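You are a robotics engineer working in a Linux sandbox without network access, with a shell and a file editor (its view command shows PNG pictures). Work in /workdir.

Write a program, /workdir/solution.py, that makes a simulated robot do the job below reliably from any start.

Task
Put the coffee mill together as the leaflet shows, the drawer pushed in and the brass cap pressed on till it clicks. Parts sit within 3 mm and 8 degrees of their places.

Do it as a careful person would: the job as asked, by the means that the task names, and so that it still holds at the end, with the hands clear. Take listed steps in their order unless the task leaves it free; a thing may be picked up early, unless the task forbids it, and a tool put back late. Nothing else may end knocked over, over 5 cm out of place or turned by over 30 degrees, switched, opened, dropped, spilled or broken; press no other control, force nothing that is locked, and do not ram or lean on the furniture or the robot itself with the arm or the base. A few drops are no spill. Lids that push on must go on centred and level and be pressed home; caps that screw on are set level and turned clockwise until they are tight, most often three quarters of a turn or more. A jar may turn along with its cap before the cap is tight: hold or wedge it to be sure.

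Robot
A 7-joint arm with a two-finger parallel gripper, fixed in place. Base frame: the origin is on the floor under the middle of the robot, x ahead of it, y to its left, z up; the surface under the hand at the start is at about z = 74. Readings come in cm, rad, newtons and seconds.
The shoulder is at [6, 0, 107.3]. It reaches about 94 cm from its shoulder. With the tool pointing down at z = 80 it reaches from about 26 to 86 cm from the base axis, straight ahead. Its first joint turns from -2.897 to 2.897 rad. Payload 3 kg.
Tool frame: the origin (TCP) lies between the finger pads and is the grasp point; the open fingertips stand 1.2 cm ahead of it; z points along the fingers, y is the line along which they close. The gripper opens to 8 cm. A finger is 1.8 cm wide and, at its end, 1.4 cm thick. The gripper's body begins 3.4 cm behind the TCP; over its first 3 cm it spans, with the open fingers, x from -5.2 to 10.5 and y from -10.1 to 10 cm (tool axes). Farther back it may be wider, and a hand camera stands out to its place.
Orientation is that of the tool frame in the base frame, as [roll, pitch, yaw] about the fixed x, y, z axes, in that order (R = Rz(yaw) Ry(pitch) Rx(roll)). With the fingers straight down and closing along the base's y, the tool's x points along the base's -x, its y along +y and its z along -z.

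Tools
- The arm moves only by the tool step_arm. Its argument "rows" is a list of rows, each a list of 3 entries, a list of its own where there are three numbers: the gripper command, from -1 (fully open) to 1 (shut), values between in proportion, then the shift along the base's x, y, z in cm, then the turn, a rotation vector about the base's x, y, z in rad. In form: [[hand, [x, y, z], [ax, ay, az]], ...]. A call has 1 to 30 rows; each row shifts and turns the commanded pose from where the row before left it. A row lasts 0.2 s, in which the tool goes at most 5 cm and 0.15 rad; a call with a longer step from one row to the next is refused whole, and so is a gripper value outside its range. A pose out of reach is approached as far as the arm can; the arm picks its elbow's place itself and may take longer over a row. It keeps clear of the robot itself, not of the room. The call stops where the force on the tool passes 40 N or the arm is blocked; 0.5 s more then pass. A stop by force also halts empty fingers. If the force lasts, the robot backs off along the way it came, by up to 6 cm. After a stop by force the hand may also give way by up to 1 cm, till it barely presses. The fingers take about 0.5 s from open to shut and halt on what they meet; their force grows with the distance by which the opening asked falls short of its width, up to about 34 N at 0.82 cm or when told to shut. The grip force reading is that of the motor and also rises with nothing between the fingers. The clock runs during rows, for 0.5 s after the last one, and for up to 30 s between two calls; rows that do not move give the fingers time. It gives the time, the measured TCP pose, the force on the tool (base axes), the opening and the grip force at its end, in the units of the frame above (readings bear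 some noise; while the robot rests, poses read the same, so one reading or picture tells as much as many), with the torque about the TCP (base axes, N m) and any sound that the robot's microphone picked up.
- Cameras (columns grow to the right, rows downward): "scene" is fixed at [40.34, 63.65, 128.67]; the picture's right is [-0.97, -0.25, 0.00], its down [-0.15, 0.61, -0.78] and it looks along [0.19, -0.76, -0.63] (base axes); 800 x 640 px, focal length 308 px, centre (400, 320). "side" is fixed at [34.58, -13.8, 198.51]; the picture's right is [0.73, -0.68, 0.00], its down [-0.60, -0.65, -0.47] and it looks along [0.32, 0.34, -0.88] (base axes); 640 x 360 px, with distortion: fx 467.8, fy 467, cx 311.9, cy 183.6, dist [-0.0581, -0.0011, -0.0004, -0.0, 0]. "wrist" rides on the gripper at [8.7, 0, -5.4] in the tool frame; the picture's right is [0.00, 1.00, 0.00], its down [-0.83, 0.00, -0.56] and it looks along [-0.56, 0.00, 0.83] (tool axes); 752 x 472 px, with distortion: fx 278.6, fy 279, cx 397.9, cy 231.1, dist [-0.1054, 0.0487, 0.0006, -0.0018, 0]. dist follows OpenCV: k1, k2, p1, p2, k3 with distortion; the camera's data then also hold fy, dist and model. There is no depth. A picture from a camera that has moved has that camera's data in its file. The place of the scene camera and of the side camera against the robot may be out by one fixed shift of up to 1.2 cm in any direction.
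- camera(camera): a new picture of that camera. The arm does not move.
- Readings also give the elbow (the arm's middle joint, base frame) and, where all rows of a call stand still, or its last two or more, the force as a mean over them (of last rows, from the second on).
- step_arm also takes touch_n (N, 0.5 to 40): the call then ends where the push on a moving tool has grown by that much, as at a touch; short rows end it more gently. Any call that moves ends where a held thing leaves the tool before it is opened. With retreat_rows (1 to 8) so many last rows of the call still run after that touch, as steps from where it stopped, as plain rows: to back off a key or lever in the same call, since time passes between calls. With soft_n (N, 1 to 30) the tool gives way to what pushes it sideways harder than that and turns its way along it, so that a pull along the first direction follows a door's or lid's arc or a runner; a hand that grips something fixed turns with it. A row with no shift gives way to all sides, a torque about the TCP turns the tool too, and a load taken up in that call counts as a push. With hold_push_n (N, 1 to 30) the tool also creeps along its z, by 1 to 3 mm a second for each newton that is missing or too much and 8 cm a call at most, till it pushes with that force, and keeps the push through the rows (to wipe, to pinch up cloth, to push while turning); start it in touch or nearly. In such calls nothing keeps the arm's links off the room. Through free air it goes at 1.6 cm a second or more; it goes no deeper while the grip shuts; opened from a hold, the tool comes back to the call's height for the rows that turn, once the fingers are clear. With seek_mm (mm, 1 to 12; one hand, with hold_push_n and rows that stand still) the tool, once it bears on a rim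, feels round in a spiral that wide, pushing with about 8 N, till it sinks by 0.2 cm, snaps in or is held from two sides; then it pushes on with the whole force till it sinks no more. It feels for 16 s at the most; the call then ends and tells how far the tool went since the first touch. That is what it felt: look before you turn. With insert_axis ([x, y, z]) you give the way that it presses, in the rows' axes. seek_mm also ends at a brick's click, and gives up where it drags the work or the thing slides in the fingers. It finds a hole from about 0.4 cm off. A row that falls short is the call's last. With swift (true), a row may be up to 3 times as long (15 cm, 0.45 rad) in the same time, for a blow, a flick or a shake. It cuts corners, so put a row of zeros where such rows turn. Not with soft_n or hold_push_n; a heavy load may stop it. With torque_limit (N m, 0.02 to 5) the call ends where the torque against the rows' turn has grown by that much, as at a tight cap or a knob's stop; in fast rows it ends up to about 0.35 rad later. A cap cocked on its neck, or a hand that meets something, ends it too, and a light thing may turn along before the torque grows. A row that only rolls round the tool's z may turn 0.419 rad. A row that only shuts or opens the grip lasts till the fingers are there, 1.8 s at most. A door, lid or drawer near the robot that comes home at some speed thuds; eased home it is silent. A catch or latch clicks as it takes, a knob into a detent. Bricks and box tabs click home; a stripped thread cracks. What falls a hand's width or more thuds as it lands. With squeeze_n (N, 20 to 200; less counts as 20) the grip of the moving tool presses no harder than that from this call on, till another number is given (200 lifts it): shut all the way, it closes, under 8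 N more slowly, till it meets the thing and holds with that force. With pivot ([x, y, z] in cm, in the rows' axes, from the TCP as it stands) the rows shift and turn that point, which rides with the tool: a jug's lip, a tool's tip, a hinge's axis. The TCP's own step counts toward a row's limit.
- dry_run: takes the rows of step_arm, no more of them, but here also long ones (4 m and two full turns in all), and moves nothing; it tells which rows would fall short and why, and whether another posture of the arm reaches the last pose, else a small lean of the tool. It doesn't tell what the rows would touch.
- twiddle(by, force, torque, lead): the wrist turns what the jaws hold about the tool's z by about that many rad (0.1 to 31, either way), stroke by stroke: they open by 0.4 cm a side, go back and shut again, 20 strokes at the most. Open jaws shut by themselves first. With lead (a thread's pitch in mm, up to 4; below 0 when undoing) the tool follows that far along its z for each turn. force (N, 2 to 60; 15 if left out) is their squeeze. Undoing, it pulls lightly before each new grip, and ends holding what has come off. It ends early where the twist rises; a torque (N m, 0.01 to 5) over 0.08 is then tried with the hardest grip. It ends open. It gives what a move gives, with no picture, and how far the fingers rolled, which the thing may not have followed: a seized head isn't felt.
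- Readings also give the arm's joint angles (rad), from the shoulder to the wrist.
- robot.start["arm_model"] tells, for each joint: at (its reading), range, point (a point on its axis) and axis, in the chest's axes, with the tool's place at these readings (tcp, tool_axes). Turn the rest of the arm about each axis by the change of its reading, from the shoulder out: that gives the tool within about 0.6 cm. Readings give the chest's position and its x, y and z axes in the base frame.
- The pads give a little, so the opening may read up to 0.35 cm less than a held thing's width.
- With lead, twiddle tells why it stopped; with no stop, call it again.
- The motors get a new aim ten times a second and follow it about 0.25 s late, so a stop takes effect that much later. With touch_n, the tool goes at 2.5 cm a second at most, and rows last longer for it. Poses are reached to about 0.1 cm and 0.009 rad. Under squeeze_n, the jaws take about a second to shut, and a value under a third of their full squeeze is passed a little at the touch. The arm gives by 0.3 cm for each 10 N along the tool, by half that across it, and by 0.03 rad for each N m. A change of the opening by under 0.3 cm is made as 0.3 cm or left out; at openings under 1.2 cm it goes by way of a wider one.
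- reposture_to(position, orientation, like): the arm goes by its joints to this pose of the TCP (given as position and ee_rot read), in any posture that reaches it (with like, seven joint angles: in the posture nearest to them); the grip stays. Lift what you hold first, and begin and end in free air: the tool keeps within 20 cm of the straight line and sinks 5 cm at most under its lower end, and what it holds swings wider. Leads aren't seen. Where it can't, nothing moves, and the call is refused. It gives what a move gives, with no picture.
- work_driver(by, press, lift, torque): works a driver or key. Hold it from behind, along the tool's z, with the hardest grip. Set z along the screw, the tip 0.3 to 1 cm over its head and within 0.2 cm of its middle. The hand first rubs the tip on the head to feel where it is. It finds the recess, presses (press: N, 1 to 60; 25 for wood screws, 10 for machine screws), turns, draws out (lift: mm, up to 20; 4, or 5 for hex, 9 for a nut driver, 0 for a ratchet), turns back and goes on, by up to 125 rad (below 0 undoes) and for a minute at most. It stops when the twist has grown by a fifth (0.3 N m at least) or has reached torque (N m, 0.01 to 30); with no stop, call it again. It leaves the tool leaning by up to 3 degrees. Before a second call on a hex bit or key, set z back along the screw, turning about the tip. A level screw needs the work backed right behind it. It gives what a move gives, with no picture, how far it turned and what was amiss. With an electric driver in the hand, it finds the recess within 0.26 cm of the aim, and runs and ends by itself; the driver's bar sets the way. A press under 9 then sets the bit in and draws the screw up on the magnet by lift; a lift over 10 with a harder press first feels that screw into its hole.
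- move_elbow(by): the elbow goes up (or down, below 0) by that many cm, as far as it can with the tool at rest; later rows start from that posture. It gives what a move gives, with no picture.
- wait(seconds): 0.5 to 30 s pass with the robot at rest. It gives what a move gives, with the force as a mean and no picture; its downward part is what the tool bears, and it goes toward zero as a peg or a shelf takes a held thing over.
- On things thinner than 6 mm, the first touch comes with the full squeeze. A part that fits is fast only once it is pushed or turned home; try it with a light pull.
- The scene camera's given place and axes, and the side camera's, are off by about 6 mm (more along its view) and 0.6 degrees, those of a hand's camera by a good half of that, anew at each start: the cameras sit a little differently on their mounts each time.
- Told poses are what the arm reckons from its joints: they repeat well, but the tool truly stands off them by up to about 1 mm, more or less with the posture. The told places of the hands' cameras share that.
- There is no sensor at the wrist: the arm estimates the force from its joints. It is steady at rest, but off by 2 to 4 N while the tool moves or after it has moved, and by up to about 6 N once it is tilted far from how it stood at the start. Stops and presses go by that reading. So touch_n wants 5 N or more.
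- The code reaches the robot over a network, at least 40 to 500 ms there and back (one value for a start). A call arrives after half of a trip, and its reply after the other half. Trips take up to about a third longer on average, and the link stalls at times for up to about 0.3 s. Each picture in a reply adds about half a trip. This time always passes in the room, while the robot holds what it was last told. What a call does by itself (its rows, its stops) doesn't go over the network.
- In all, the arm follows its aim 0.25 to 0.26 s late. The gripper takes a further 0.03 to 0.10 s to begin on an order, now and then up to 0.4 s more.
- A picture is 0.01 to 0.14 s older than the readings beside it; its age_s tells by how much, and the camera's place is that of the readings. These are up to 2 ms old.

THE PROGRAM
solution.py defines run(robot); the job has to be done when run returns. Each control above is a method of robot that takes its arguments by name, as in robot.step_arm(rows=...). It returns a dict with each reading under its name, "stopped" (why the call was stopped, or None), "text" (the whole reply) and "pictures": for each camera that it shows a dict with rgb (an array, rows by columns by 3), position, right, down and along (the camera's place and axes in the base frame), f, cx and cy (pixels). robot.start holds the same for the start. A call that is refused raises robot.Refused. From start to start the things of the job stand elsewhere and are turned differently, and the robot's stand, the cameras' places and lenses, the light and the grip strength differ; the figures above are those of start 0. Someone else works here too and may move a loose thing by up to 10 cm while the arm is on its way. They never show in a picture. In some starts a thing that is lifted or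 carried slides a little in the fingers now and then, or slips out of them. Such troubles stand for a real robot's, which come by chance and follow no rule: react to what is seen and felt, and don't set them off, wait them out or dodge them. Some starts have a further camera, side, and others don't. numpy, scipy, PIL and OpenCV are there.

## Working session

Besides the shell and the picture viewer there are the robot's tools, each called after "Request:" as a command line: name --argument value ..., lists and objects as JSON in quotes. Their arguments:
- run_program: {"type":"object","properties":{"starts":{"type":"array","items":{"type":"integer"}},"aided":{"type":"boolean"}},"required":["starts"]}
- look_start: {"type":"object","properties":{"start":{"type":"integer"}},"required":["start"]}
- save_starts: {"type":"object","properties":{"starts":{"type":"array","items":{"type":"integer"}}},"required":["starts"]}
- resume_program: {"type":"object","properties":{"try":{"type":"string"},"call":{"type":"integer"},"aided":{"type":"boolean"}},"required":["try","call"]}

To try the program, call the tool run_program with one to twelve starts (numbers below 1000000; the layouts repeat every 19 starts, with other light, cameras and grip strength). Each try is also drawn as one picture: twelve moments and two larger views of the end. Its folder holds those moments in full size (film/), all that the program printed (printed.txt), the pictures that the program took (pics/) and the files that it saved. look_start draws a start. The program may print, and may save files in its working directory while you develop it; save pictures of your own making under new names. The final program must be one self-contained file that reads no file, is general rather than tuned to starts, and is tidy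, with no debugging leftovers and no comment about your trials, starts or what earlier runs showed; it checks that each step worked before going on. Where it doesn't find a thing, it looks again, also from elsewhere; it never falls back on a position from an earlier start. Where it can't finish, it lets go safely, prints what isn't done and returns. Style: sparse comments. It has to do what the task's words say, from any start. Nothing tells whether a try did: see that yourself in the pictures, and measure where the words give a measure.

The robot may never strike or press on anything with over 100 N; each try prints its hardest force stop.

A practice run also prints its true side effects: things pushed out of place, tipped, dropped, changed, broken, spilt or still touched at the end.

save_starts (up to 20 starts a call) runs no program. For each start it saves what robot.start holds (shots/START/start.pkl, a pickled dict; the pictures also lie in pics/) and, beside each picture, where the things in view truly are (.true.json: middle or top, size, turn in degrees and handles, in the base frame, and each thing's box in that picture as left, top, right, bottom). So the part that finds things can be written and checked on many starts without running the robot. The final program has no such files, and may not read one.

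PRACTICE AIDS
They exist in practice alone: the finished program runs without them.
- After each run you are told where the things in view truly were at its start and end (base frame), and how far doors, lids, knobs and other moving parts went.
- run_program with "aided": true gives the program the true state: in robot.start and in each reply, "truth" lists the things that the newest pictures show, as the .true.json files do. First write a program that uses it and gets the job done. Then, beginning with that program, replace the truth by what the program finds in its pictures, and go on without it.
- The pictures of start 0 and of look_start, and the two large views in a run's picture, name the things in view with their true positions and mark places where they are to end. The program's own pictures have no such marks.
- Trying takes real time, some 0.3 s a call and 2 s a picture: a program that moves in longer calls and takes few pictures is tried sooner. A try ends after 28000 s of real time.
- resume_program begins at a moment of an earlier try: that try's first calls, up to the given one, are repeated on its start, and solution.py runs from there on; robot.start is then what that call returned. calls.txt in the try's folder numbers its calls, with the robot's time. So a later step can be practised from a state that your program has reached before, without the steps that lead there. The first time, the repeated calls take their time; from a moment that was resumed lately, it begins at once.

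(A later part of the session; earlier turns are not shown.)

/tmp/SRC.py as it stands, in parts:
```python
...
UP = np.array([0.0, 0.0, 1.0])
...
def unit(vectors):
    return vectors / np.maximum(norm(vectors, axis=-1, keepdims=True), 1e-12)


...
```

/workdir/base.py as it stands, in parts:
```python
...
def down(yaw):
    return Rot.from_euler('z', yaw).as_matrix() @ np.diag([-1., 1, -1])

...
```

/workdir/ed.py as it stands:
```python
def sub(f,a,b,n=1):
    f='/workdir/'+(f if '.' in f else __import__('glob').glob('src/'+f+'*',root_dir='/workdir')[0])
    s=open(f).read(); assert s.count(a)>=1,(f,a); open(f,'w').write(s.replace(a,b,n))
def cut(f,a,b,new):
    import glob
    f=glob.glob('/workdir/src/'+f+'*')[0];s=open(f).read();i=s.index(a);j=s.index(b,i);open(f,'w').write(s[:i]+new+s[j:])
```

Request:
resume_program --try "066_start5016" --call 166

```text
start 5016: the program ran to its end; ended at 406 s after 67 calls; force stops 0; side effects: none; picture: runs/072_start5016/film.png
truly, at the start (base frame, cm): mill drawer middle [40.7, 29.1, 76.0], turned 161.0 degrees; ring burr middle [66.8, 40.9, 75.3], turned 75.0 degrees; burr shaft middle [62.8, 45.8, 79.5], turned -38.0 degrees; brass hopper middle [85.6, 27.4, 76.3], turned -67.0 degrees; copper cover middle [61.4, 13.3, 75.0], turned 5.0 degrees; black collar middle [75.8, 19.6, 74.6], turned 61.0 degrees; crank middle [85.8, 1.8, 75.5], turned -67.0 degrees; brass cap middle [52.2, 19.9, 74.9], turned -28.0 degrees
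truly, at the end (base frame, cm): mill drawer middle [59.0, 32.2, 77.0], turned -45.0 degrees; ring burr middle [60.4, 33.6, 81.4], turned 63.0 degrees; burr shaft middle [60.4, 33.6, 85.6], turned -34.0 degrees; brass hopper middle [85.3, 28.1, 76.3], turned -69.0 degrees; copper cover middle [61.4, 13.3, 75.0], turned 5.0 degrees; black collar middle [75.8, 19.6, 74.6], turned 61.0 degrees; crank middle [85.8, 1.8, 75.5], turned -67.0 degrees; brass cap middle [49.8, 14.6, 74.9], turned -25.0 degrees; leaflet middle [75.8, 57.6, 87.3], turned -34.0 degrees
step_a 2 [81.0, 26.0, 108.0] [0.3, 0.5, -0.0, 1.6, 1.6, 0.6, 2.1]  OOR
step_a 2 [81.0, 26.0, 109.0] [0.3, 0.5, -0.0, 1.6, 1.6, 0.6, 2.1]  OOR
step_a 13 [81.0, 26.0, 109.0] [0.3, 0.5, -0.0, 1.6, 1.6, 0.6, 2.1]  OOR
step_a 13 [81.0, 26.0, 109.0] [0.3, 0.5, -0.0, 1.6, 1.6, 0.6, 2.1]  OOR
repost 0 [48.0, 26.0, 110.0] [0.5, -0.2, 0.1, 2.2, 0.0, 1.1, -0.0]  
step_a 10 [59.0, 26.0, 94.0] [0.5, 0.3, -0.1, 2.0, 0.0, 0.8, 0.3]  
step_a 10 [78.0, 25.0, 94.0] [0.4, 0.8, -0.2, 1.2, 0.1, 1.2, 0.8]  
True
```

```bash
cd /workdir && python - <<'E'
from ed import sub, cut
sub('2','range(60)','range(100)')
sub('2','''            level = np.cross(side, along) @ unit(np.cross(UP, out))
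            side *= np.sign(level) or 1
''','''            left = unit(np.cross(UP, out))
            side *= np.sign(np.cross(side, along) @ left) or 1
''')
sub('2','''        bend = np.arctan2(forearm @ side''','''        cant = np.arctan2(abs(along @ left), np.cross(forearm, along) @ left + 0.15)
        bend = np.arctan2(forearm @ side''')
sub('2','np.arccos(min(1, abs(level))), bend','cant, bend')
E
sed -n 50,90p src/2_arm.py
export OMP_NUM_THREADS=1 OPENBLAS_NUM_THREADS=1; (timeout 570 python t34.py new 0 10 > v/new1.txt 2>&1 &  timeout 570 python t34.py new 10 21 > v/new2.txt 2>&1; wait); cat v/new1.txt; echo; cat v/new2.txt
```

```text
        """The yaw from the arm's bearing, nearest to the present one, at which the fingers can point down."""
        return np.clip(-self.reading["joint angles"][6], 0.5 - self.roll_range[1], -0.5 - self.roll_range[0])

    def bearing(self, point):
        return heading(point[:2] - self.shoulder[:2])

    def posture(self, pose):
        """Elbow, wrist, and the forearm's turn, the wrist's bend and the last joint's angle with the elbow up."""
        along = pose[:3, 2]
        flange = pose[:3, 3] - self.hand_length * along
        wrist = flange - self.hand_offset * unit(flange - self.shoulder)
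        for _ in range(5):
            span = wrist - self.shoulder
            length, out = norm(span), unit(span)
            ahead = min((length**2 + self.upper**2 - self.fore**2) / (2 * length), self.upper)
            elbow = self.shoulder + ahead * out + np.sqrt(self.upper**2 - ahead**2) * unit(UP - out[2] * out)
            forearm = unit(wrist - elbow)
            onward = forearm + 0.5 * unit(out * [1, 1, 0])
            side = unit(onward - (onward @ along) * along)
            left = unit(np.cross(UP, out))
            side *= np.sign(np.cross(side, along) @ left) or 1
            wrist = flange - self.hand_offset * side
        cant = np.arctan2(abs(along @ left), np.cross(forearm, along) @ left + 0.15)
        bend = np.arctan2(forearm @ side, forearm @ along)
        roll, easiest = np.arctan2(side @ pose[:3, 1], -side @ pose[:3, 0]), np.mean(self.roll_range)
        return elbow, wrist, cant, bend, easiest + wrap(roll - easiest)

    def strain(self, pose):
        """Near 0 where the arm is at ease, 1 or more where it cannot go."""
        _, wrist, cant, bend, roll = self.posture(pose)
        span = norm(wrist - self.shoulder)
        spare_roll = np.ptp(self.roll_range) / 2 - abs(roll - np.mean(self.roll_range))
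        spares = ((self.upper + self.fore - span) / 5, (span - 24) / 6,
                  (1.2 - cant) / 0.6, (bend + 0.1) / 0.4, (spare_roll - 0.2) / 0.5)
        return max(0.0, 1 - min(spares))

    def within_reach(self, pose):
        """The pose, drawn along its bearing to where the arm is at ease."""
        easy = apply(shift(*self.shoulder) @ turn(z=self.bearing(pose[:3, 3])), [50, 0, 0])
        for _ in range(20):
            if self.strain(pose) > 0.6:
0 [13, 0, 0] 33s
1 [33, 0, 0] 53s
2 [54, 0, 0] 65s
3 [70, 0, 0] 58s
4 [85, 0, 0] 88s
5 [102, 0, 0] 32s
6 [114, 0, 0] 27s
7 [134, 0, 0] 52s
8 [152, 0, 0] 71s
9 [163, 0, 0] 27s

   drawer fits lean 8 yaw -0.86 bend 0.47 roll 0.99 -> lean 8 yaw 0.19 bend 0.31 roll -0.23 | short 0 rep 1 q5 0.7 q6 0.1 q3 2.8 
10 [14, 0, 1] 29s
11 [32, 0, 1] 62s
   drawer fits lean 8 yaw -0.71 bend 0.67 roll 0.80 -> lean 8 yaw -0.26 bend 0.19 roll 0.32 | short 0 rep 1 q5 1.4 q6 -0.1 q3 2.4 
   cap aside lean 22 yaw 2.83 bend 0.88 roll -2.93 -> lean 55 yaw 0.18 bend 1.69 roll -0.11 | short 0 rep 1 q5 0.5 q6 0.4 q3 1.2 
12 [53, 0, 3] 68s
13 [66, 0, 3] 29s
   cap aside lean 4 yaw -1.42 bend 0.42 roll 1.51 -> lean 51 yaw -1.35 bend 1.22 roll 0.74 | short 0 rep 1 q5 0.8 q6 0.2 q3 2.7 
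14 [84, 0, 4] 54s
   crank aside lean 41 yaw -1.80 bend 0.79 roll 1.01 -> lean 34 yaw 0.59 bend 0.21 roll -1.28 | short 0 rep 0 q5 1.7 q6 0.2 q3 0.3 
15 [103, 0, 5] 50s
16 [115, 0, 5] 23s
   drawer fits lean 0 yaw -1.64 bend 0.42 roll 1.64 -> lean 0 yaw 0.18 bend 0.53 roll -0.18 | short 0 rep 1 q5 0.6 q6 0.2 q3 2.0 
17 [135, 0, 6] 52s
18 [150, 0, 6] 37s
19 [174, 0, 6] 109s
20 [188, 0, 6] 28s
```

```bash
cd /workdir && export OMP_NUM_THREADS=1 OPENBLAS_NUM_THREADS=1; python - <<'E'
from ed import sub
sub('2','''"""The yaw from the arm's bearing, nearest to the present one, at which the fingers can point down."""''','''"""The hand's yaw from the arm's bearing, kept off the last joint's ends."""''')
E
(timeout 570 python t34.py new 21 30 > v/new1.txt 2>&1 & timeout 570 python tplan.py; wait); cat v/new1.txt; cat src/*.py > solution.py; python -c "import solution"; awk 'length>120' solution.py
```

```text
0 (shaft:0>0 r0.0 10s) (ring:8>8 r0.0 3s) (cap:0>0 r0.0) drawer:0>0 r0.0 ring:0>0 r0.0 shaft:0>0 r0.0 hopper:52>52 r0.0 cover:32>32 r0.0 collar:0>0 r0.0 crank:16>16 r0.0 cap:0>0 r0.0
1 (hopper:0>0 r0.0) drawer:23>23 r0.0 ring:0>0 r0.0 shaft:0>0 r0.0 hopper:52>52 r0.0 cover:32>32 r0.0 collar:-8>-8 r0.0 crank:0>0 r0.0 cap:23>23 r0.0
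2 (cap:0>0 r0.0) drawer:8>8 r0.0 ring:0>0 r0.0 shaft:0>0 r0.0 hopper:52>52 r0.0 cover:32>32 r0.0 collar:8>8 r0.0 crank:0>0 r0.0 cap:0>0 r0.0
3 (ring:0>0 r0.0) drawer:-8>-8 r0.0 ring:0>0 r0.0 shaft:0>0 r0.0 hopper:52>52 r0.0 cover:16>16 r0.0 collar:-8>-8 r0.0 crank:0>0 r0.0 cap:0>0 r0.0
4 (cover:0>0 r0.0 4s) (crank:0>0 r0.0 33s) (collar:0>0 r2.0 15s) drawer:-8>-8 r0.0 ring:-8>-8 r0.0 shaft:0>0 r0.0 hopper:52>52 r0.0 cover:32>32 r0.0 collar:0>0 r0.0 crank:0>0 r0.0 cap:16>16 r0.0
5 (ring:0>0 r0.0) drawer:8>8 r0.0 ring:0>0 r0.0 shaft:0>0 r0.0 hopper:52>52 r0.0 cover:32>32 r0.0 collar:0>0 r0.0 crank:0>0 r0.0 cap:16>16 r0.0
6 drawer:-8>-8 r0.0 ring:0>0 r0.0 shaft:0>0 r0.0 hopper:52>52 r0.0 cover:32>32 r0.0 collar:0>0 r0.0 crank:0>0 r0.0 cap:0>0 r0.0
7 (cover:8>8 r0.0) drawer:0>0 r0.0 ring:0>0 r0.0 shaft:0>0 r0.0 hopper:52>52 r0.0 cover:32>32 r0.0 collar:0>0 r0.0 crank:0>0 r0.0 cap:8>8 r0.0
8 (cover:0>0 r0.0 3s) (cap:8>8 r2.1 15s) drawer:8>8 r0.0 ring:-8>-8 r0.0 shaft:0>0 r0.0 hopper:52>52 r0.0 cover:32>32 r0.0 collar:8>8 r0.0 crank:0>0 r0.0 cap:0>0 r0.0
9 (cap:16>16 r1.2 7s) drawer:8>8 r0.0 ring:-8>-8 r0.0 shaft:0>0 r0.0 hopper:52>52 r0.0 cover:32>32 r0.0 collar:0>0 r0.0 crank:0>0 r0.0 cap:0>0 r0.0
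10 (crank:0>0 r0.0) drawer:-8>-8 r0.0 ring:0>0 r0.0 shaft:0>0 r0.0 hopper:52>52 r0.0 cover:32>32 r0.0 collar:-8>-8 r0.0 crank:0>0 r0.0 cap:16>16 r0.0
11 (crank:16>16 r0.0 8s) drawer:8>8 r0.0 ring:0>0 r0.0 shaft:0>0 r0.0 hopper:52>52 r0.0 cover:23>23 r0.0 collar:0>0 r0.0 crank:0>0 r0.0 cap:0>0 r0.0
12 (crank:16>16 r3.0 8s) drawer:-8>-8 r0.0 ring:0>0 r0.0 shaft:0>0 r0.0 hopper:52>52 r0.0 cover:32>32 r0.0 collar:0>0 r0.0 crank:0>0 r0.0 cap:0>0 r0.0
13 (cover:0>0 r0.0) drawer:-8>-8 r0.0 ring:0>0 r0.0 shaft:0>0 r0.0 hopper:52>52 r0.0 cover:32>32 r0.0 collar:0>0 r0.0 crank:-8>-8 r0.0 cap:0>0 r0.0
14 (cover:8>8 r0.0) (crank:8>8 r0.0 8s) drawer:-8>-8 r0.0 ring:0>0 r0.0 shaft:0>0 r0.0 hopper:52>52 r0.0 cover:32>32 r0.0 collar:0>0 r0.0 crank:32>32 r0.0 cap:0>0 r0.0
15 (ring:-8>-8 r0.0) (crank:16>16 r0.0) (drawer:0>0 r1.0) drawer:-8>-8 r0.0 ring:0>0 r0.0 shaft:0>0 r0.0 hopper:52>52 r0.0 cover:32>32 r0.0 collar:-16>-16 r0.0 crank:0>0 r0.0 cap:8>8 r0.0
16 (collar:0>0 r0.0) (cap:0>0 r0.0) drawer:-8>-8 r0.0 ring:0>0 r0.0 shaft:0>0 r0.0 hopper:52>52 r0.0 cover:32>32 r0.0 collar:0>0 r0.0 crank:0>0 r0.0 cap:0>0 r0.0
17 (ring:8>8 r0.0 3s) (cap:-16>-16 r0.0 3s) drawer:0>0 r0.0 ring:8>8 r0.0 shaft:0>0 r0.0 hopper:52>52 r0.0 cover:32>32 r0.0 collar:8>8 r0.0 crank:8>8 r0.0 cap:0>0 r0.0
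18 (collar:0>0 r0.0) (crank:-16>-16 r0.0 5s) drawer:-8>-8 r0.0 ring:-8>-8 r0.0 shaft:0>0 r0.0 hopper:52>52 r0.0 cover:32>32 r0.0 collar:0>0 r0.0 crank:0>0 r0.0 cap:0>0 r0.0
21 [16, 0, 0] 33s
22 [33, 0, 0] 42s
23 [55, 0, 0] 116s
24 [73, 0, 0] 40s
   ring burr aside lean 15 yaw -0.32 bend -0.03 roll 0.53 -> lean 58 yaw -0.66 bend 1.76 roll 0.43 | short 0 rep 0 q5 1.9 q6 -0.1 q3 0.6 
25 [99, 0, 1] 115s
26 [117, 0, 1] 41s
27 [128, 0, 1] 33s
28 [142, 0, 1] 40s
   drawer fits lean 8 yaw -0.88 bend 0.45 roll 1.01 -> lean 8 yaw 0.19 bend 0.29 roll -0.23 | short 0 rep 1 q5 0.8 q6 0.0 q3 2.9 
29 [159, 0, 2] 40s
```

```bash
cd /workdir && cp -r src src_073 && cp solution.py solution_073.py
```

```text
(no output)
```

Request:
run_program --starts '[5010,5016,6000,6001,6002,6003,6004,6005,6006,6007,6008]'

```text
start 5010: the program ran to its end; ended at 549 s after 320 calls; force stops 0; side effects: none; picture: runs/073_start5010/film.png
truly, at the start (base frame, cm): mill drawer middle [67.7, 8.3, 76.0], turned -154.0 degrees; ring burr middle [54.5, -1.9, 75.3], turned -84.0 degrees; burr shaft middle [62.8, -7.2, 79.5], turned -116.0 degrees; brass hopper middle [77.3, -45.9, 76.3], turned 106.0 degrees; copper cover middle [41.1, -18.3, 75.0], turned 109.0 degrees; black collar middle [73.1, -32.3, 74.6], turned -54.0 degrees; crank middle [58.6, -34.0, 75.5], turned 12.0 degrees; brass cap middle [41.1, -48.7, 74.9], turned -85.0 degrees
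truly, at the end (base frame, cm): mill drawer middle [59.5, -19.0, 77.0], turned -90.0 degrees; ring burr middle [61.5, -19.0, 81.4], turned -82.0 degrees; burr shaft middle [61.5, -18.9, 85.6], turned -150.0 degrees; brass hopper middle [61.6, -19.0, 83.9], turned -175.0 degrees; copper cover middle [61.6, -19.0, 86.6], turned 111.0 degrees; black collar middle [61.5, -18.9, 88.3], turned -59.0 degrees; crank middle [61.5, -22.5, 90.2], turned -90.0 degrees; brass cap middle [61.5, -19.0, 91.0], turned -84.0 degrees; leaflet middle [88.9, -12.2, 87.3], turned -88.0 degrees
The drawer is in place.
The ring burr is in place.
The burr shaft is in place.
The hopper is in place.
The cover is in place.
The collar is in place.
The crank is in place.
The cap is in place.
The coffee mill is put together.

start 5016: the program ran to its end; ended at 754 s after 391 calls; force stops 0; side effects: none; picture: runs/073_start5016/film.png
truly, at the start (base frame, cm): mill drawer middle [40.7, 29.1, 76.0], turned 161.0 degrees; ring burr middle [66.8, 40.9, 75.3], turned 75.0 degrees; burr shaft middle [62.8, 45.8, 79.5], turned -38.0 degrees; brass hopper middle [85.6, 27.4, 76.3], turned -67.0 degrees; copper cover middle [61.4, 13.3, 75.0], turned 5.0 degrees; black collar middle [75.8, 19.6, 74.6], turned 61.0 degrees; crank middle [85.8, 1.8, 75.5], turned -67.0 degrees; brass cap middle [52.2, 19.9, 74.9], turned -28.0 degrees
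truly, at the end (base frame, cm): mill drawer middle [59.0, 32.3, 77.0], turned -45.0 degrees; ring burr middle [60.5, 33.6, 81.4], turned 74.0 degrees; burr shaft middle [60.5, 33.6, 85.6], turned -44.0 degrees; brass hopper middle [60.5, 33.6, 83.9], turned -4.0 degrees; copper cover middle [60.4, 33.6, 86.6], turned 6.0 degrees; black collar middle [60.4, 33.6, 88.3], turned 61.0 degrees; crank middle [63.0, 31.1, 90.2], turned -45.0 degrees; brass cap middle [60.5, 33.6, 91.0], turned -67.0 degrees; leaflet middle [75.8, 57.6, 87.3], turned -34.0 degrees
The drawer is in place.
The ring burr is in place.
The burr shaft is in place.
The hopper is in place.
The cover is in place.
The collar is in place.
The crank is in place.
The cap is in place.
The coffee mill is put together.

start 6000: the program ran to its end; ended at 739 s after 389 calls; force stops 0; side effects: none; picture: runs/073_start6000/film.png
truly, at the start (base frame, cm): mill drawer middle [52.8, 53.3, 76.0], turned 102.0 degrees; ring burr middle [72.9, 42.3, 75.3], turned 80.0 degrees; burr shaft middle [42.2, 42.2, 79.5], turned -57.0 degrees; brass hopper middle [83.6, 8.4, 76.3], turned -57.0 degrees; copper cover middle [53.3, 15.9, 75.0], turned 53.0 degrees; black collar middle [83.3, 22.1, 74.6], turned 23.0 degrees; crank middle [69.2, 30.0, 75.5], turned -60.0 degrees; brass cap middle [74.5, 21.2, 74.9], turned 8.0 degrees
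truly, at the end (base frame, cm): mill drawer middle [55.5, 35.7, 77.0], turned -45.0 degrees; ring burr middle [56.9, 37.1, 81.4], turned 75.0 degrees; burr shaft middle [56.9, 37.1, 85.6], turned -45.0 degrees; brass hopper middle [57.0, 37.2, 83.9], turned -60.0 degrees; copper cover middle [56.9, 37.1, 86.6], turned 53.0 degrees; black collar middle [56.9, 37.1, 88.3], turned 19.0 degrees; crank middle [59.5, 34.5, 90.2], turned -45.0 degrees; brass cap middle [56.9, 37.1, 91.0], turned 9.0 degrees; leaflet middle [84.8, 54.3, 87.3], turned -52.0 degrees
The drawer is in place.
The ring burr is in place.
The burr shaft is in place.
The hopper is in place.
The cover is in place.
The collar is in place.
The crank is in place.
The cap is in place.
The coffee mill is put together.

start 6001: the program ran to its end; ended at 690 s after 359 calls; force stops 0; side effects: none; picture: runs/073_start6001/film.png
truly, at the start (base frame, cm): mill drawer middle [45.8, 62.6, 76.0], turned 134.0 degrees; ring burr middle [40.4, 44.0, 75.3], turned 7.0 degrees; burr shaft middle [51.1, 49.1, 79.5], turned -68.0 degrees; brass hopper middle [71.0, 28.8, 76.3], turned -41.0 degrees; copper cover middle [78.9, 15.4, 75.0], turned -70.0 degrees; black collar middle [47.3, 24.6, 74.6], turned -60.0 degrees; crank middle [65.4, 18.6, 75.5], turned 74.0 degrees; brass cap middle [43.8, 29.8, 74.9], turned -99.0 degrees
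truly, at the end (base frame, cm): mill drawer middle [55.6, 35.7, 77.0], turned -45.0 degrees; ring burr middle [56.8, 37.1, 81.4], turned 10.0 degrees; burr shaft middle [56.8, 37.1, 85.6], turned -104.0 degrees; brass hopper middle [56.8, 37.1, 83.9], turned -23.0 degrees; copper cover middle [56.8, 37.2, 86.6], turned -53.0 degrees; black collar middle [56.8, 37.1, 88.3], turned -71.0 degrees; crank middle [59.3, 34.6, 90.2], turned -45.0 degrees; brass cap middle [56.8, 37.1, 91.0], turned -96.0 degrees; leaflet middle [83.1, 45.6, 87.3], turned -55.0 degrees
The drawer is in place.
The ring burr is in place.
The burr shaft is in place.
The hopper is in place.
The cover is in place.
The collar is in place.
The crank is in place.
The cap is in place.
The coffee mill is put together.

start 6002: the program ran to its end; ended at 547 s after 328 calls; force stops 0; side effects: none; picture: runs/073_start6002/film.png
truly, at the start (base frame, cm): mill drawer middle [45.4, 19.8, 76.0], turned -156.0 degrees; ring burr middle [44.0, -4.4, 75.3], turned 66.0 degrees; burr shaft middle [65.4, 7.7, 79.5], turned -89.0 degrees; brass hopper middle [71.4, -29.9, 76.3], turned -42.0 degrees; copper cover middle [50.7, 3.0, 75.0], turned 93.0 degrees; black collar middle [38.5, -16.1, 74.6], turned -141.0 degrees; crank middle [58.1, -22.5, 75.5], turned 134.0 degrees; brass cap middle [77.1, -12.6, 74.9], turned -128.0 degrees
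truly, at the end (base frame, cm): mill drawer middle [59.5, -8.9, 77.0], turned -90.0 degrees; ring burr middle [61.5, -9.0, 81.4], turned 74.0 degrees; brass hopper middle [61.5, -9.0, 83.9], turned -9.0 degrees; copper cover middle [61.6, -9.0, 86.6], turned 82.0 degrees; black collar middle [61.6, -9.0, 88.3], turned -143.0 degrees; crank middle [61.5, -12.6, 90.2], turned -90.0 degrees; brass cap middle [61.5, -9.1, 91.1], turned 172.0 degrees; leaflet middle [93.2, -0.5, 87.3], turned -97.0 degrees
The drawer is in place.
The ring burr is in place.
The burr shaft is in place.
The hopper is in place.
The cover is in place.
The collar is in place.
The crank is in place.
The cap is in place.
The coffee mill is put together.

start 6003: the program ran to its end; ended at 680 s after 386 calls; force stops 0; side effects: none; picture: runs/073_start6003/film.png
truly, at the start (base frame, cm): mill drawer middle [9.2, 76.6, 76.0], turned -80.0 degrees; ring burr middle [-11.0, 75.6, 75.3], turned -1.0 degrees; burr shaft middle [3.8, 67.1, 79.5], turned -17.0 degrees; brass hopper middle [47.3, 59.0, 76.3], turned -109.0 degrees; copper cover middle [7.2, 52.8, 75.0], turned 142.0 degrees; black collar middle [26.6, 48.8, 74.6], turned -109.0 degrees; crank middle [23.2, 78.0, 75.5], turned -4.0 degrees; brass cap middle [9.9, 44.5, 74.9], turned -61.0 degrees
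truly, at the end (base frame, cm): mill drawer middle [18.9, 59.5, 77.0], turned 0.0 degrees; ring burr middle [19.0, 61.5, 81.4], turned -68.0 degrees; burr shaft middle [19.0, 61.6, 85.6], turned -1.0 degrees; brass hopper middle [19.0, 61.5, 83.9], turned -60.0 degrees; copper cover middle [19.0, 61.6, 86.6], turned 111.0 degrees; black collar middle [19.0, 61.6, 88.3], turned -112.0 degrees; crank middle [22.6, 61.5, 90.2], turned -1.0 degrees; brass cap middle [19.0, 61.6, 91.0], turned -70.0 degrees; leaflet middle [25.8, 95.2, 87.3], turned -9.0 degrees
The drawer is in place.
The ring burr slipped out of the fingers.
The ring burr is in place.
The burr shaft is in place.
The hopper is in place.
The cover is in place.
The collar is in place.
The crank is in place.
The cap is in place.
The coffee mill is put together.

start 6004: the program ran to its end; ended at 1006 s after 478 calls; force stops 0; side effects: none; picture: runs/073_start6004/film.png
truly, at the start (base frame, cm): mill drawer middle [40.7, 29.1, 76.0], turned 161.0 degrees; ring burr middle [66.8, 40.8, 75.3], turned 75.0 degrees; burr shaft middle [62.8, 45.7, 79.5], turned -38.0 degrees; brass hopper middle [85.6, 27.4, 76.3], turned -67.0 degrees; copper cover middle [61.4, 13.3, 75.0], turned 5.0 degrees; black collar middle [75.8, 19.5, 74.6], turned 61.0 degrees; crank middle [85.8, 1.8, 75.5], turned -67.0 degrees; brass cap middle [52.2, 19.8, 74.9], turned -28.0 degrees
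truly, at the end (base frame, cm): mill drawer middle [59.0, 32.2, 77.0], turned -45.0 degrees; ring burr middle [60.4, 33.6, 81.4], turned 74.0 degrees; burr shaft middle [60.5, 33.6, 85.6], turned -45.0 degrees; brass hopper middle [60.4, 33.6, 83.9], turned 1.0 degrees; copper cover middle [60.5, 33.6, 86.6], turned 8.0 degrees; black collar middle [60.5, 33.7, 88.3], turned 32.0 degrees; crank middle [63.0, 31.1, 90.2], turned -44.0 degrees; brass cap middle [60.5, 33.6, 91.0], turned -26.0 degrees; leaflet middle [75.8, 57.5, 87.3], turned -34.0 degrees
The drawer is in place.
The ring burr is in place.
The burr shaft is in place.
The hopper is in place.
The cover is in place.
The collar slipped out of the fingers.
The collar is in place.
The crank slipped out of the fingers.
The crank slipped out of the fingers.
The crank slipped out of the fingers.
The crank is in place.
The cap is in place.
The coffee mill is put together.

start 6005: the program ran to its end; ended at 867 s after 417 calls; force stops 0; side effects: none; picture: runs/073_start6005/film.png
truly, at the start (base frame, cm): mill drawer middle [39.1, 64.2, 76.0], turned -125.0 degrees; ring burr middle [30.5, 60.3, 75.3], turned 2.0 degrees; burr shaft middle [33.7, 54.9, 79.5], turned -62.0 degrees; brass hopper middle [34.5, 33.0, 76.3], turned 174.0 degrees; copper cover middle [51.7, 24.7, 75.0], turned -66.0 degrees; black collar middle [58.9, 51.3, 74.6], turned 50.0 degrees; crank middle [69.6, 23.1, 75.5], turned 175.0 degrees; brass cap middle [59.2, 44.0, 74.9], turned -69.0 degrees
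truly, at the end (base frame, cm): mill drawer middle [44.9, 46.3, 77.0], turned -45.0 degrees; ring burr middle [46.3, 47.8, 81.4], turned -3.0 degrees; burr shaft middle [46.3, 47.8, 85.6], turned -105.0 degrees; brass hopper middle [46.4, 47.7, 83.9], turned 178.0 degrees; copper cover middle [46.3, 47.8, 86.6], turned -57.0 degrees; black collar middle [46.3, 47.8, 88.3], turned 56.0 degrees; crank middle [48.8, 45.2, 90.2], turned -45.0 degrees; brass cap middle [46.3, 47.7, 91.0], turned -64.0 degrees; leaflet middle [66.1, 74.9, 87.3], turned -51.0 degrees
The drawer is in place.
The ring burr is in place.
The burr shaft is in place.
The hopper is in place.
The cover is in place.
The collar is in place.
The crank is in place.
The cap is in place.
The coffee mill is put together.

start 6006: the program ran to its end; ended at 585 s after 301 calls; force stops 0; side effects: none; picture: runs/073_start6006/film.png
truly, at the start (base frame, cm): mill drawer middle [64.5, 21.8, 76.0], turned 126.0 degrees; ring burr middle [57.5, -25.4, 75.3], turned -179.0 degrees; burr shaft middle [68.4, 7.5, 79.5], turned -124.0 degrees; brass hopper middle [56.9, 6.6, 76.3], turned 95.0 degrees; copper cover middle [50.1, -35.2, 75.0], turned -75.0 degrees; black collar middle [74.6, -17.9, 74.6], turned -47.0 degrees; crank middle [64.9, -28.7, 75.5], turned 108.0 degrees; brass cap middle [46.6, -8.1, 74.9], turned -79.0 degrees
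truly, at the end (base frame, cm): mill drawer middle [59.5, -9.1, 77.0], turned -90.0 degrees; ring burr middle [61.5, -8.9, 81.4], turned 180.0 degrees; burr shaft middle [61.5, -8.9, 85.6], turned -149.0 degrees; brass hopper middle [61.5, -9.0, 83.9], turned 90.0 degrees; copper cover middle [61.5, -8.9, 86.6], turned -67.0 degrees; black collar middle [61.5, -8.9, 88.3], turned -50.0 degrees; crank middle [61.6, -12.6, 90.2], turned -89.0 degrees; brass cap middle [61.6, -9.1, 91.1], turned -81.0 degrees; leaflet middle [94.3, -18.0, 87.3], turned -91.0 degrees
The drawer is in place.
The ring burr is in place.
The burr shaft is in place.
The hopper is in place.
The cover is in place.
The collar is in place.
The crank is in place.
The cap is in place.
The coffee mill is put together.

start 6007: the program ran to its end; ended at 576 s after 332 calls; force stops 0; side effects: none; picture: runs/073_start6007/film.png
truly, at the start (base frame, cm): mill drawer middle [54.9, 4.9, 76.0], turned -6.0 degrees; ring burr middle [45.4, -27.2, 75.3], turned 9.0 degrees; burr shaft middle [57.4, -11.0, 79.5], turned -65.0 degrees; brass hopper middle [38.5, -39.2, 76.3], turned 179.0 degrees; copper cover middle [71.7, -28.6, 75.0], turned -59.0 degrees; black collar middle [65.7, -39.6, 74.6], turned 2.0 degrees; crank middle [54.8, -58.5, 75.5], turned 47.0 degrees; brass cap middle [45.0, -40.0, 74.9], turned 100.0 degrees
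truly, at the end (base frame, cm): mill drawer middle [59.5, -24.0, 77.0], turned -90.0 degrees; ring burr middle [61.5, -24.0, 81.4], turned 16.0 degrees; burr shaft middle [61.5, -24.1, 85.6], turned -89.0 degrees; brass hopper middle [61.6, -24.1, 83.9], turned -172.0 degrees; copper cover middle [61.5, -24.1, 86.6], turned -46.0 degrees; black collar middle [61.5, -24.1, 88.3], turned -1.0 degrees; crank middle [61.5, -27.7, 90.2], turned -89.0 degrees; brass cap middle [61.5, -24.1, 91.0], turned 105.0 degrees; leaflet middle [88.0, -21.7, 87.3], turned -90.0 degrees
The drawer is in place.
The ring burr is in place.
The burr shaft is in place.
The hopper is in place.
The cover is in place.
The collar is in place.
The crank is in place.
The cap is in place.
The coffee mill is put together.

start 6008: the program ran to its end; ended at 791 s after 395 calls; force stops 0; side effects: none; picture: runs/073_start6008/film.png
truly, at the start (base frame, cm): mill drawer middle [53.5, 1.3, 76.0], turned -173.0 degrees; ring burr middle [68.6, -6.9, 75.3], turned -126.0 degrees; burr shaft middle [78.3, -4.3, 79.5], turned -103.0 degrees; brass hopper middle [77.4, -52.9, 76.3], turned 104.0 degrees; copper cover middle [52.7, -22.3, 75.0], turned 150.0 degrees; black collar middle [81.7, -13.7, 74.6], turned 10.0 degrees; crank middle [81.2, -21.5, 75.5], turned -79.0 degrees; brass cap middle [64.6, -28.5, 74.9], turned -38.0 degrees
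truly, at the end (base frame, cm): mill drawer middle [69.5, -19.1, 77.0], turned -90.0 degrees; ring burr middle [71.5, -19.0, 81.4], turned -128.0 degrees; burr shaft middle [71.5, -19.0, 85.6], turned -150.0 degrees; brass hopper middle [71.6, -19.0, 83.9], turned 20.0 degrees; copper cover middle [71.5, -19.0, 86.6], turned 153.0 degrees; black collar middle [71.6, -19.0, 88.3], turned 26.0 degrees; crank middle [71.5, -22.6, 90.2], turned -90.0 degrees; brass cap middle [71.5, -19.0, 91.0], turned -39.0 degrees; leaflet middle [95.2, -13.3, 87.3], turned -91.0 degrees
The drawer is in place.
The ring burr is in place.
The burr shaft is in place.
The hopper is in place.
The cover is in place.
The collar slipped out of the fingers.
The collar is in place.
The crank is in place.
The cap is in place.
The coffee mill is put together.
```

Request:
run_program --starts '[6009,6010,6011,6012,6013,6014,6015,6016,6017,6018]'

```text
start 6009: the program ran to its end; ended at 820 s after 427 calls; force stops 0; side effects: none; picture: runs/074_start6009/film.png
truly, at the start (base frame, cm): mill drawer middle [38.5, 3.5, 76.0], turned 121.0 degrees; ring burr middle [45.7, -7.0, 75.3], turned 86.0 degrees; burr shaft middle [58.4, 10.2, 79.5], turned -114.0 degrees; brass hopper middle [74.7, 1.4, 76.3], turned 39.0 degrees; copper cover middle [44.9, -23.3, 75.0], turned 106.0 degrees; black collar middle [63.2, -29.7, 74.6], turned -160.0 degrees; crank middle [50.5, -43.2, 75.5], turned 135.0 degrees; brass cap middle [71.9, -20.5, 74.9], turned -34.0 degrees
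truly, at the end (base frame, cm): mill drawer middle [59.5, -9.0, 77.0], turned -90.0 degrees; ring burr middle [61.5, -9.0, 81.4], turned 93.0 degrees; brass hopper middle [61.5, -9.0, 83.9], turned 18.0 degrees; copper cover middle [61.5, -9.0, 86.6], turned 151.0 degrees; black collar middle [61.4, -9.1, 88.3], turned -147.0 degrees; crank middle [61.6, -12.6, 90.2], turned -87.0 degrees; brass cap middle [61.5, -9.1, 91.0], turned -40.0 degrees; leaflet middle [92.8, -10.1, 87.3], turned -95.0 degrees
The drawer is in place.
The ring burr is in place.
The burr shaft is in place.
The hopper is in place.
The cover is in place.
The collar is in place.
The crank slipped out of the fingers.
The crank is in place.
The cap is in place.
The coffee mill is put together.

start 6010: the program ran to its end; ended at 531 s after 294 calls; force stops 0; side effects: none; picture: runs/074_start6010/film.png
truly, at the start (base frame, cm): mill drawer middle [61.0, -0.8, 76.0], turned -19.0 degrees; ring burr middle [43.5, -2.2, 75.3], turned 21.0 degrees; burr shaft middle [51.5, -6.6, 79.5], turned -97.0 degrees; brass hopper middle [55.3, -43.1, 76.3], turned 49.0 degrees; copper cover middle [42.0, -62.1, 75.0], turned -69.0 degrees; black collar middle [47.3, -33.3, 74.6], turned 139.0 degrees; crank middle [42.1, -13.6, 75.5], turned 154.0 degrees; brass cap middle [56.4, -10.8, 74.9], turned -128.0 degrees
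truly, at the end (base frame, cm): mill drawer middle [54.5, -24.1, 77.0], turned -90.0 degrees; ring burr middle [56.5, -24.0, 81.4], turned 16.0 degrees; burr shaft middle [56.5, -24.0, 85.6], turned -90.0 degrees; brass hopper middle [56.5, -24.0, 83.9], turned 63.0 degrees; copper cover middle [56.5, -24.1, 86.6], turned -67.0 degrees; black collar middle [56.5, -24.1, 88.3], turned 138.0 degrees; crank middle [56.5, -27.6, 90.2], turned -90.0 degrees; brass cap middle [56.5, -24.1, 91.0], turned -119.0 degrees; leaflet middle [88.0, -26.0, 87.3], turned -85.0 degrees
The drawer is in place.
The ring burr is in place.
The burr shaft is in place.
The hopper is in place.
The cover is in place.
The collar is in place.
The crank is in place.
The cap is in place.
The coffee mill is put together.

start 6011: the program ran to its end; ended at 573 s after 308 calls; force stops 0; side effects: none; picture: runs/074_start6011/film.png
truly, at the start (base frame, cm): mill drawer middle [74.4, 7.0, 76.0], turned 72.0 degrees; ring burr middle [79.0, -11.3, 75.3], turned -123.0 degrees; burr shaft middle [53.6, -1.5, 79.5], turned -107.0 degrees; brass hopper middle [55.8, -37.5, 76.3], turned 16.0 degrees; copper cover middle [39.4, -14.4, 75.0], turned -169.0 degrees; black collar middle [53.3, -51.8, 74.6], turned 171.0 degrees; crank middle [51.8, -26.7, 75.5], turned -155.0 degrees; brass cap middle [65.5, -39.2, 74.9], turned 117.0 degrees
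truly, at the end (base frame, cm): mill drawer middle [59.5, -13.9, 77.0], turned -90.0 degrees; ring burr middle [61.5, -14.0, 81.4], turned -123.0 degrees; brass hopper middle [61.4, -14.0, 83.9], turned 17.0 degrees; copper cover middle [61.5, -14.0, 86.6], turned -172.0 degrees; black collar middle [61.5, -14.0, 88.3], turned -162.0 degrees; crank middle [61.4, -17.6, 90.2], turned -91.0 degrees; brass cap middle [61.5, -14.0, 91.0], turned 119.0 degrees; leaflet middle [94.8, -16.6, 87.3], turned -87.0 degrees
The drawer is in place.
The ring burr is in place.
The burr shaft is in place.
The hopper is in place.
The cover is in place.
The collar is in place.
The crank is in place.
The cap is in place.
The coffee mill is put together.

start 6012: the program ran to its end; ended at 949 s after 460 calls; force stops 0; side effects: none; picture: runs/074_start6012/film.png
truly, at the start (base frame, cm): mill drawer middle [25.7, 63.8, 76.0], turned 133.0 degrees; ring burr middle [24.4, 74.7, 75.3], turned 20.0 degrees; burr shaft middle [44.5, 59.4, 79.5], turned -80.0 degrees; brass hopper middle [59.3, 38.4, 76.3], turned 48.0 degrees; copper cover middle [28.3, 36.2, 75.0], turned 146.0 degrees; black collar middle [60.4, 47.4, 74.6], turned -85.0 degrees; crank middle [75.6, 36.4, 75.5], turned -60.0 degrees; brass cap middle [55.9, 56.3, 74.9], turned -50.0 degrees
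truly, at the end (base frame, cm): mill drawer middle [45.0, 46.3, 77.0], turned -45.0 degrees; ring burr middle [46.3, 47.8, 81.4], turned 20.0 degrees; burr shaft middle [46.4, 47.8, 85.6], turned -104.0 degrees; brass hopper middle [46.3, 47.8, 83.9], turned 56.0 degrees; copper cover middle [46.4, 47.8, 86.6], turned 151.0 degrees; black collar middle [46.4, 47.8, 88.3], turned -95.0 degrees; crank middle [49.0, 45.3, 90.2], turned -44.0 degrees; brass cap middle [46.4, 47.7, 91.0], turned -52.0 degrees; leaflet middle [63.8, 68.0, 87.3], turned -42.0 degrees
The drawer is in place.
The ring burr is in place.
The burr shaft is in place.
The hopper slipped out of the fingers.
The hopper is in place.
The cover is in place.
The collar is in place.
The crank slipped out of the fingers.
The crank is in place.
The cap is in place.
The coffee mill is put together.

start 6013: the program ran to its end; ended at 713 s after 390 calls; force stops 0; side effects: none; picture: runs/074_start6013/film.png
truly, at the start (base frame, cm): mill drawer middle [30.2, 46.5, 76.0], turned -161.0 degrees; ring burr middle [41.3, 69.5, 75.3], turned -19.0 degrees; burr shaft middle [52.5, 54.2, 79.5], turned -76.0 degrees; brass hopper middle [71.9, 36.4, 76.3], turned -129.0 degrees; copper cover middle [69.5, 24.6, 75.0], turned 165.0 degrees; black collar middle [73.0, 12.2, 74.6], turned 23.0 degrees; crank middle [72.8, 2.0, 75.5], turned 157.0 degrees; brass cap middle [78.3, 39.9, 74.9], turned 118.0 degrees
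truly, at the end (base frame, cm): mill drawer middle [55.5, 35.7, 77.0], turned -45.0 degrees; ring burr middle [56.9, 37.2, 81.4], turned -18.0 degrees; burr shaft middle [56.9, 37.2, 85.6], turned -105.0 degrees; brass hopper middle [56.9, 37.2, 83.9], turned -102.0 degrees; copper cover middle [56.9, 37.2, 86.6], turned 171.0 degrees; black collar middle [56.9, 37.1, 88.3], turned 21.0 degrees; crank middle [59.5, 34.6, 90.2], turned -45.0 degrees; brass cap middle [57.0, 37.1, 91.0], turned 98.0 degrees; leaflet middle [75.6, 64.8, 87.3], turned -43.0 degrees
The drawer is in place.
The ring burr is in place.
The burr shaft is in place.
The hopper is in place.
The cover is in place.
The collar is in place.
The crank is in place.
The cap slipped out of the fingers.
The cap is in place.
The coffee mill is put together.

start 6014: the program ran to its end; ended at 746 s after 350 calls; force stops 0; side effects: none; picture: runs/074_start6014/film.png
truly, at the start (base frame, cm): mill drawer middle [56.1, 21.0, 76.0], turned -116.0 degrees; ring burr middle [70.0, 3.6, 75.3], turned -57.0 degrees; burr shaft middle [54.0, 9.3, 79.5], turned -118.0 degrees; brass hopper middle [60.0, -27.9, 76.3], turned 154.0 degrees; copper cover middle [49.9, -38.3, 75.0], turned 22.0 degrees; black collar middle [70.7, -22.6, 74.6], turned 123.0 degrees; crank middle [45.2, -6.2, 75.5], turned 146.0 degrees; brass cap middle [72.1, -15.9, 74.9], turned -136.0 degrees
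truly, at the end (base frame, cm): mill drawer middle [59.5, -9.0, 77.0], turned -90.0 degrees; ring burr middle [61.5, -9.0, 81.4], turned -57.0 degrees; brass hopper middle [61.5, -9.0, 83.9], turned 151.0 degrees; copper cover middle [61.6, -9.1, 86.6], turned 23.0 degrees; black collar middle [61.6, -9.1, 88.3], turned 129.0 degrees; crank middle [61.5, -12.7, 90.2], turned -90.0 degrees; brass cap middle [61.5, -9.1, 91.0], turned -139.0 degrees; leaflet middle [91.7, -21.1, 87.3], turned -98.0 degrees
The drawer is in place.
The ring burr is in place.
The burr shaft is in place.
The hopper is in place.
The cover slipped out of the fingers.
The cover is in place.
The collar is in place.
The crank is in place.
The cap is in place.
The coffee mill is put together.

start 6015: the program ran to its end; ended at 680 s after 330 calls; force stops 0; side effects: none; picture: runs/074_start6015/film.png
truly, at the start (base frame, cm): mill drawer middle [37.3, 47.0, 76.0], turned 155.0 degrees; ring burr middle [50.1, 14.6, 75.3], turned 1.0 degrees; burr shaft middle [60.4, 42.1, 79.5], turned -81.0 degrees; brass hopper middle [58.6, 16.5, 76.3], turned -127.0 degrees; copper cover middle [70.6, 14.8, 75.0], turned -61.0 degrees; black collar middle [44.9, 18.6, 74.6], turned 179.0 degrees; crank middle [71.1, 24.7, 75.5], turned 128.0 degrees; brass cap middle [67.4, 2.0, 74.9], turned -180.0 degrees
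truly, at the end (base frame, cm): mill drawer middle [54.5, 30.9, 77.0], turned -90.0 degrees; ring burr middle [56.6, 30.9, 81.4], turned -3.0 degrees; burr shaft middle [56.6, 31.0, 85.6], turned -90.0 degrees; brass hopper middle [56.6, 30.9, 83.9], turned -112.0 degrees; copper cover middle [56.6, 31.0, 86.6], turned -52.0 degrees; black collar middle [56.6, 31.0, 88.3], turned 174.0 degrees; crank middle [56.6, 27.4, 90.2], turned -90.0 degrees; brass cap middle [56.6, 31.0, 91.1], turned 179.0 degrees; leaflet middle [88.7, 32.5, 87.3], turned -91.0 degrees
The drawer is in place.
The ring burr is in place.
The burr shaft is in place.
The hopper is in place.
The cover is in place.
The collar is in place.
The crank is in place.
The cap is in place.
The coffee mill is put together.

start 6016: the program ran to its end; ended at 635 s after 323 calls; force stops 0; side effects: none; picture: runs/074_start6016/film.png
truly, at the start (base frame, cm): mill drawer middle [57.1, 46.1, 76.0], turned -87.0 degrees; ring burr middle [33.9, 26.1, 75.3], turned -114.0 degrees; burr shaft middle [70.7, 13.6, 79.5], turned -73.0 degrees; brass hopper middle [48.8, -17.2, 76.3], turned -38.0 degrees; copper cover middle [62.6, -4.4, 75.0], turned 21.0 degrees; black collar middle [52.8, 25.8, 74.6], turned -125.0 degrees; crank middle [68.1, 5.7, 75.5], turned 42.0 degrees; brass cap middle [55.9, -5.7, 74.9], turned -23.0 degrees
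truly, at the end (base frame, cm): mill drawer middle [54.5, 11.0, 77.0], turned -90.0 degrees; ring burr middle [56.5, 11.1, 81.4], turned -116.0 degrees; burr shaft middle [56.6, 11.0, 85.6], turned -89.0 degrees; brass hopper middle [56.6, 11.0, 83.9], turned -38.0 degrees; copper cover middle [56.6, 11.1, 86.6], turned 23.0 degrees; black collar middle [56.6, 11.1, 88.3], turned -114.0 degrees; crank middle [56.6, 7.5, 90.2], turned -89.0 degrees; brass cap middle [56.6, 11.0, 91.0], turned -20.0 degrees; leaflet middle [85.5, 14.2, 87.3], turned -90.0 degrees
The crank slipped out of the fingers.
The drawer is in place.
The ring burr is in place.
The burr shaft is in place.
The hopper is in place.
The cover is in place.
The collar is in place.
The crank is in place.
The cap is in place.
The coffee mill is put together.

start 6017: the program ran to its end; ended at 743 s after 335 calls; force stops 0; side effects: none; picture: runs/074_start6017/film.png
truly, at the start (base frame, cm): mill drawer middle [67.7, 8.3, 76.0], turned -154.0 degrees; ring burr middle [54.5, -1.9, 75.3], turned -84.0 degrees; burr shaft middle [62.8, -7.2, 79.5], turned -116.0 degrees; brass hopper middle [77.3, -45.9, 76.3], turned 106.0 degrees; copper cover middle [41.1, -18.3, 75.0], turned 109.0 degrees; black collar middle [73.1, -32.3, 74.6], turned -54.0 degrees; crank middle [58.6, -33.9, 75.5], turned 12.0 degrees; brass cap middle [41.1, -48.7, 74.9], turned -85.0 degrees
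truly, at the end (base frame, cm): mill drawer middle [59.5, -18.9, 77.0], turned -90.0 degrees; ring burr middle [61.6, -19.0, 81.4], turned -81.0 degrees; burr shaft middle [61.6, -19.0, 85.6], turned -149.0 degrees; brass hopper middle [61.6, -19.0, 83.9], turned -176.0 degrees; copper cover middle [61.6, -19.0, 86.6], turned 106.0 degrees; black collar middle [61.6, -19.0, 88.3], turned -48.0 degrees; crank middle [61.6, -22.6, 90.2], turned -89.0 degrees; brass cap middle [61.6, -19.1, 91.0], turned -87.0 degrees; leaflet middle [88.9, -12.2, 87.3], turned -88.0 degrees
The drawer is in place.
The ring burr is in place.
The burr shaft is in place.
The hopper is in place.
The cover is in place.
The collar is in place.
The crank is in place.
The cap is in place.
The coffee mill is put together.

start 6018: the program ran to its end; ended at 628 s after 340 calls; force stops 0; side effects: none; picture: runs/074_start6018/film.png
truly, at the start (base frame, cm): mill drawer middle [35.6, 34.0, 76.0], turned -26.0 degrees; ring burr middle [51.3, 22.9, 75.3], turned -58.0 degrees; burr shaft middle [54.8, 29.0, 79.5], turned -63.0 degrees; brass hopper middle [66.4, 22.2, 76.3], turned -99.0 degrees; copper cover middle [40.7, 18.1, 75.0], turned -109.0 degrees; black collar middle [53.9, -13.8, 74.6], turned 154.0 degrees; crank middle [68.0, 11.6, 75.5], turned 66.0 degrees; brass cap middle [48.0, -0.4, 74.9], turned -55.0 degrees; leaflet middle [85.8, 6.2, 87.3], turned -96.0 degrees
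truly, at the end (base frame, cm): mill drawer middle [54.5, 11.0, 77.0], turned -90.0 degrees; ring burr middle [56.5, 11.0, 81.4], turned -60.0 degrees; burr shaft middle [56.6, 11.0, 85.6], turned -89.0 degrees; brass hopper middle [56.5, 11.0, 83.9], turned -129.0 degrees; copper cover middle [56.6, 11.0, 86.6], turned -68.0 degrees; black collar middle [56.6, 11.0, 88.3], turned 154.0 degrees; crank middle [56.6, 7.4, 90.2], turned -89.0 degrees; brass cap middle [56.6, 11.0, 91.0], turned -56.0 degrees; leaflet middle [85.8, 6.2, 87.3], turned -96.0 degrees
The drawer is in place.
The ring burr is in place.
The burr shaft is in place.
The hopper is in place.
The cover is in place.
The collar is in place.
The crank is in place.
The cap is in place.
The coffee mill is put together.
```

View /workdir/runs/074_start6012/film.png

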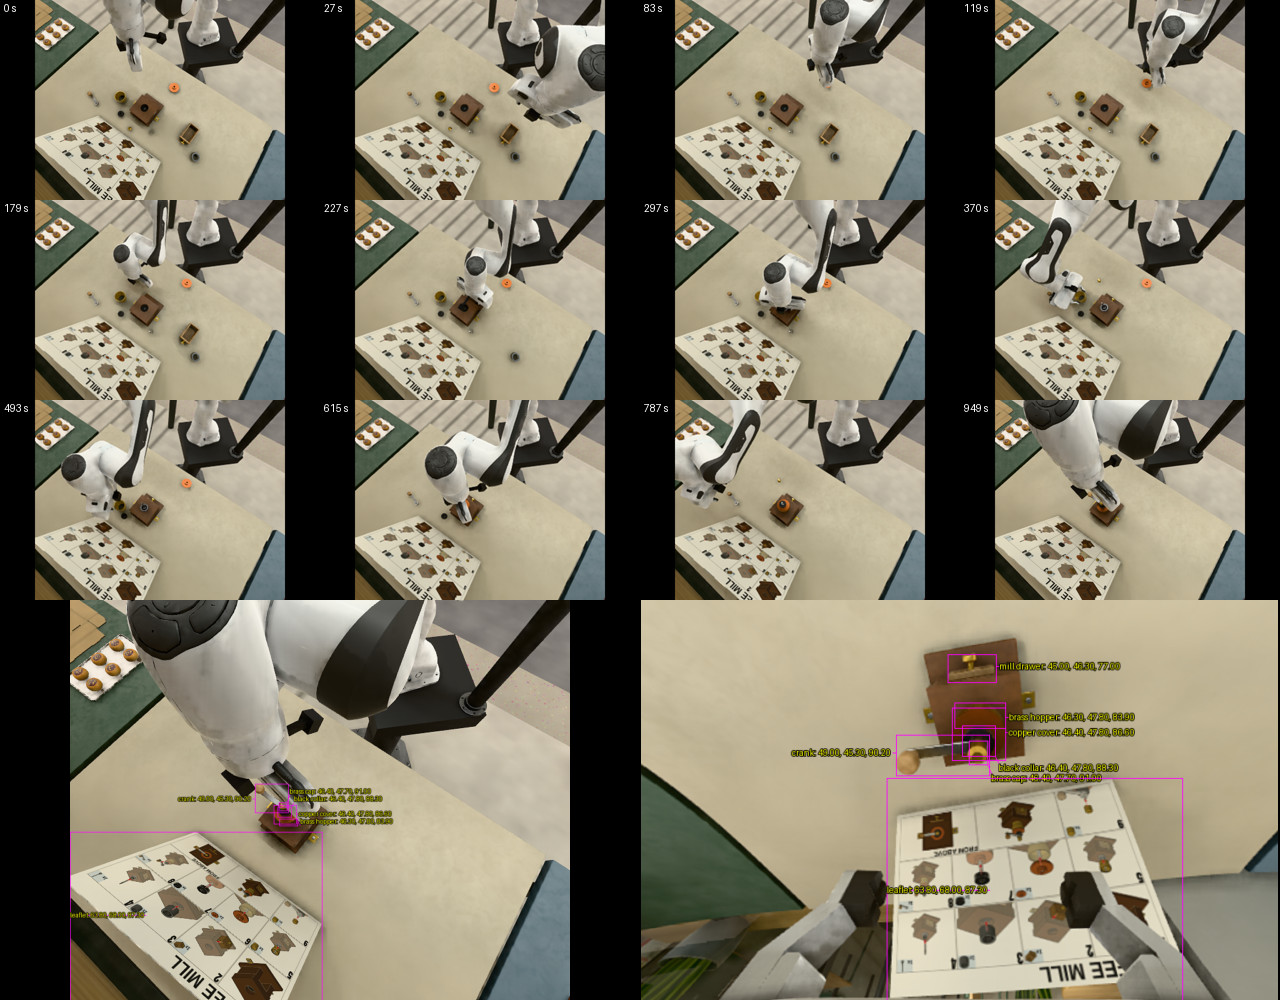

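```bash
cd /workdir && cmp solution.py solution_073.py && cmp solution.py runs/074_start6018/solution.py && echo same; grep -n "open(\|pickle\|imwrite\|imread\|truth\|np.load\|np.save" solution.py | grep -v "arm.open\|def open"; grep -n "#" solution.py; python -m pyflakes solution.py 2>&1 | head; wc -l solution.py
```

```text
same
23:# Geometry
76:# Shapes
243:# The arm
458:# Pictures
460:# Middle and half range of log green, log red/green and log green/blue, relative to the table's.
518:        self.grain = tensor / (tensor[..., :1] + tensor[..., 2:] + 25)    # the way that edges run, and how clearly
810:# The parts, and ways to handle them
816:    seat: np.ndarray    # its place, in the mill's frame
817:    entry: float        # how far above its seat it first meets the mill
818:    floor: float        # the fingertips stay above this height on it
819:    waist: float        # the middle of the pads stays above this one
820:    steady: float       # let go at up to this tilt, it rights itself
829:    approach: np.ndarray    # the tool's pose in the part's frame before the jaws close
830:    tool: np.ndarray        # the same after they have drawn the part into line
1005:        self.balked = []    # tool poses on the way to which the hand met something
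1223:# Finding things
1229:# Where a part may land on the mill: x, z, half depth and half width of its sill, socket, top and cover.
1487:# The job
1501:        self.in_hand, self.held = None, np.eye(4)    # the part last taken, and its pose in the tool's frame
1703:        # Going past the mark and back leaves the shaft's flats centred in the hub.
python3.13: No module named pyflakes
1756 solution.py
```

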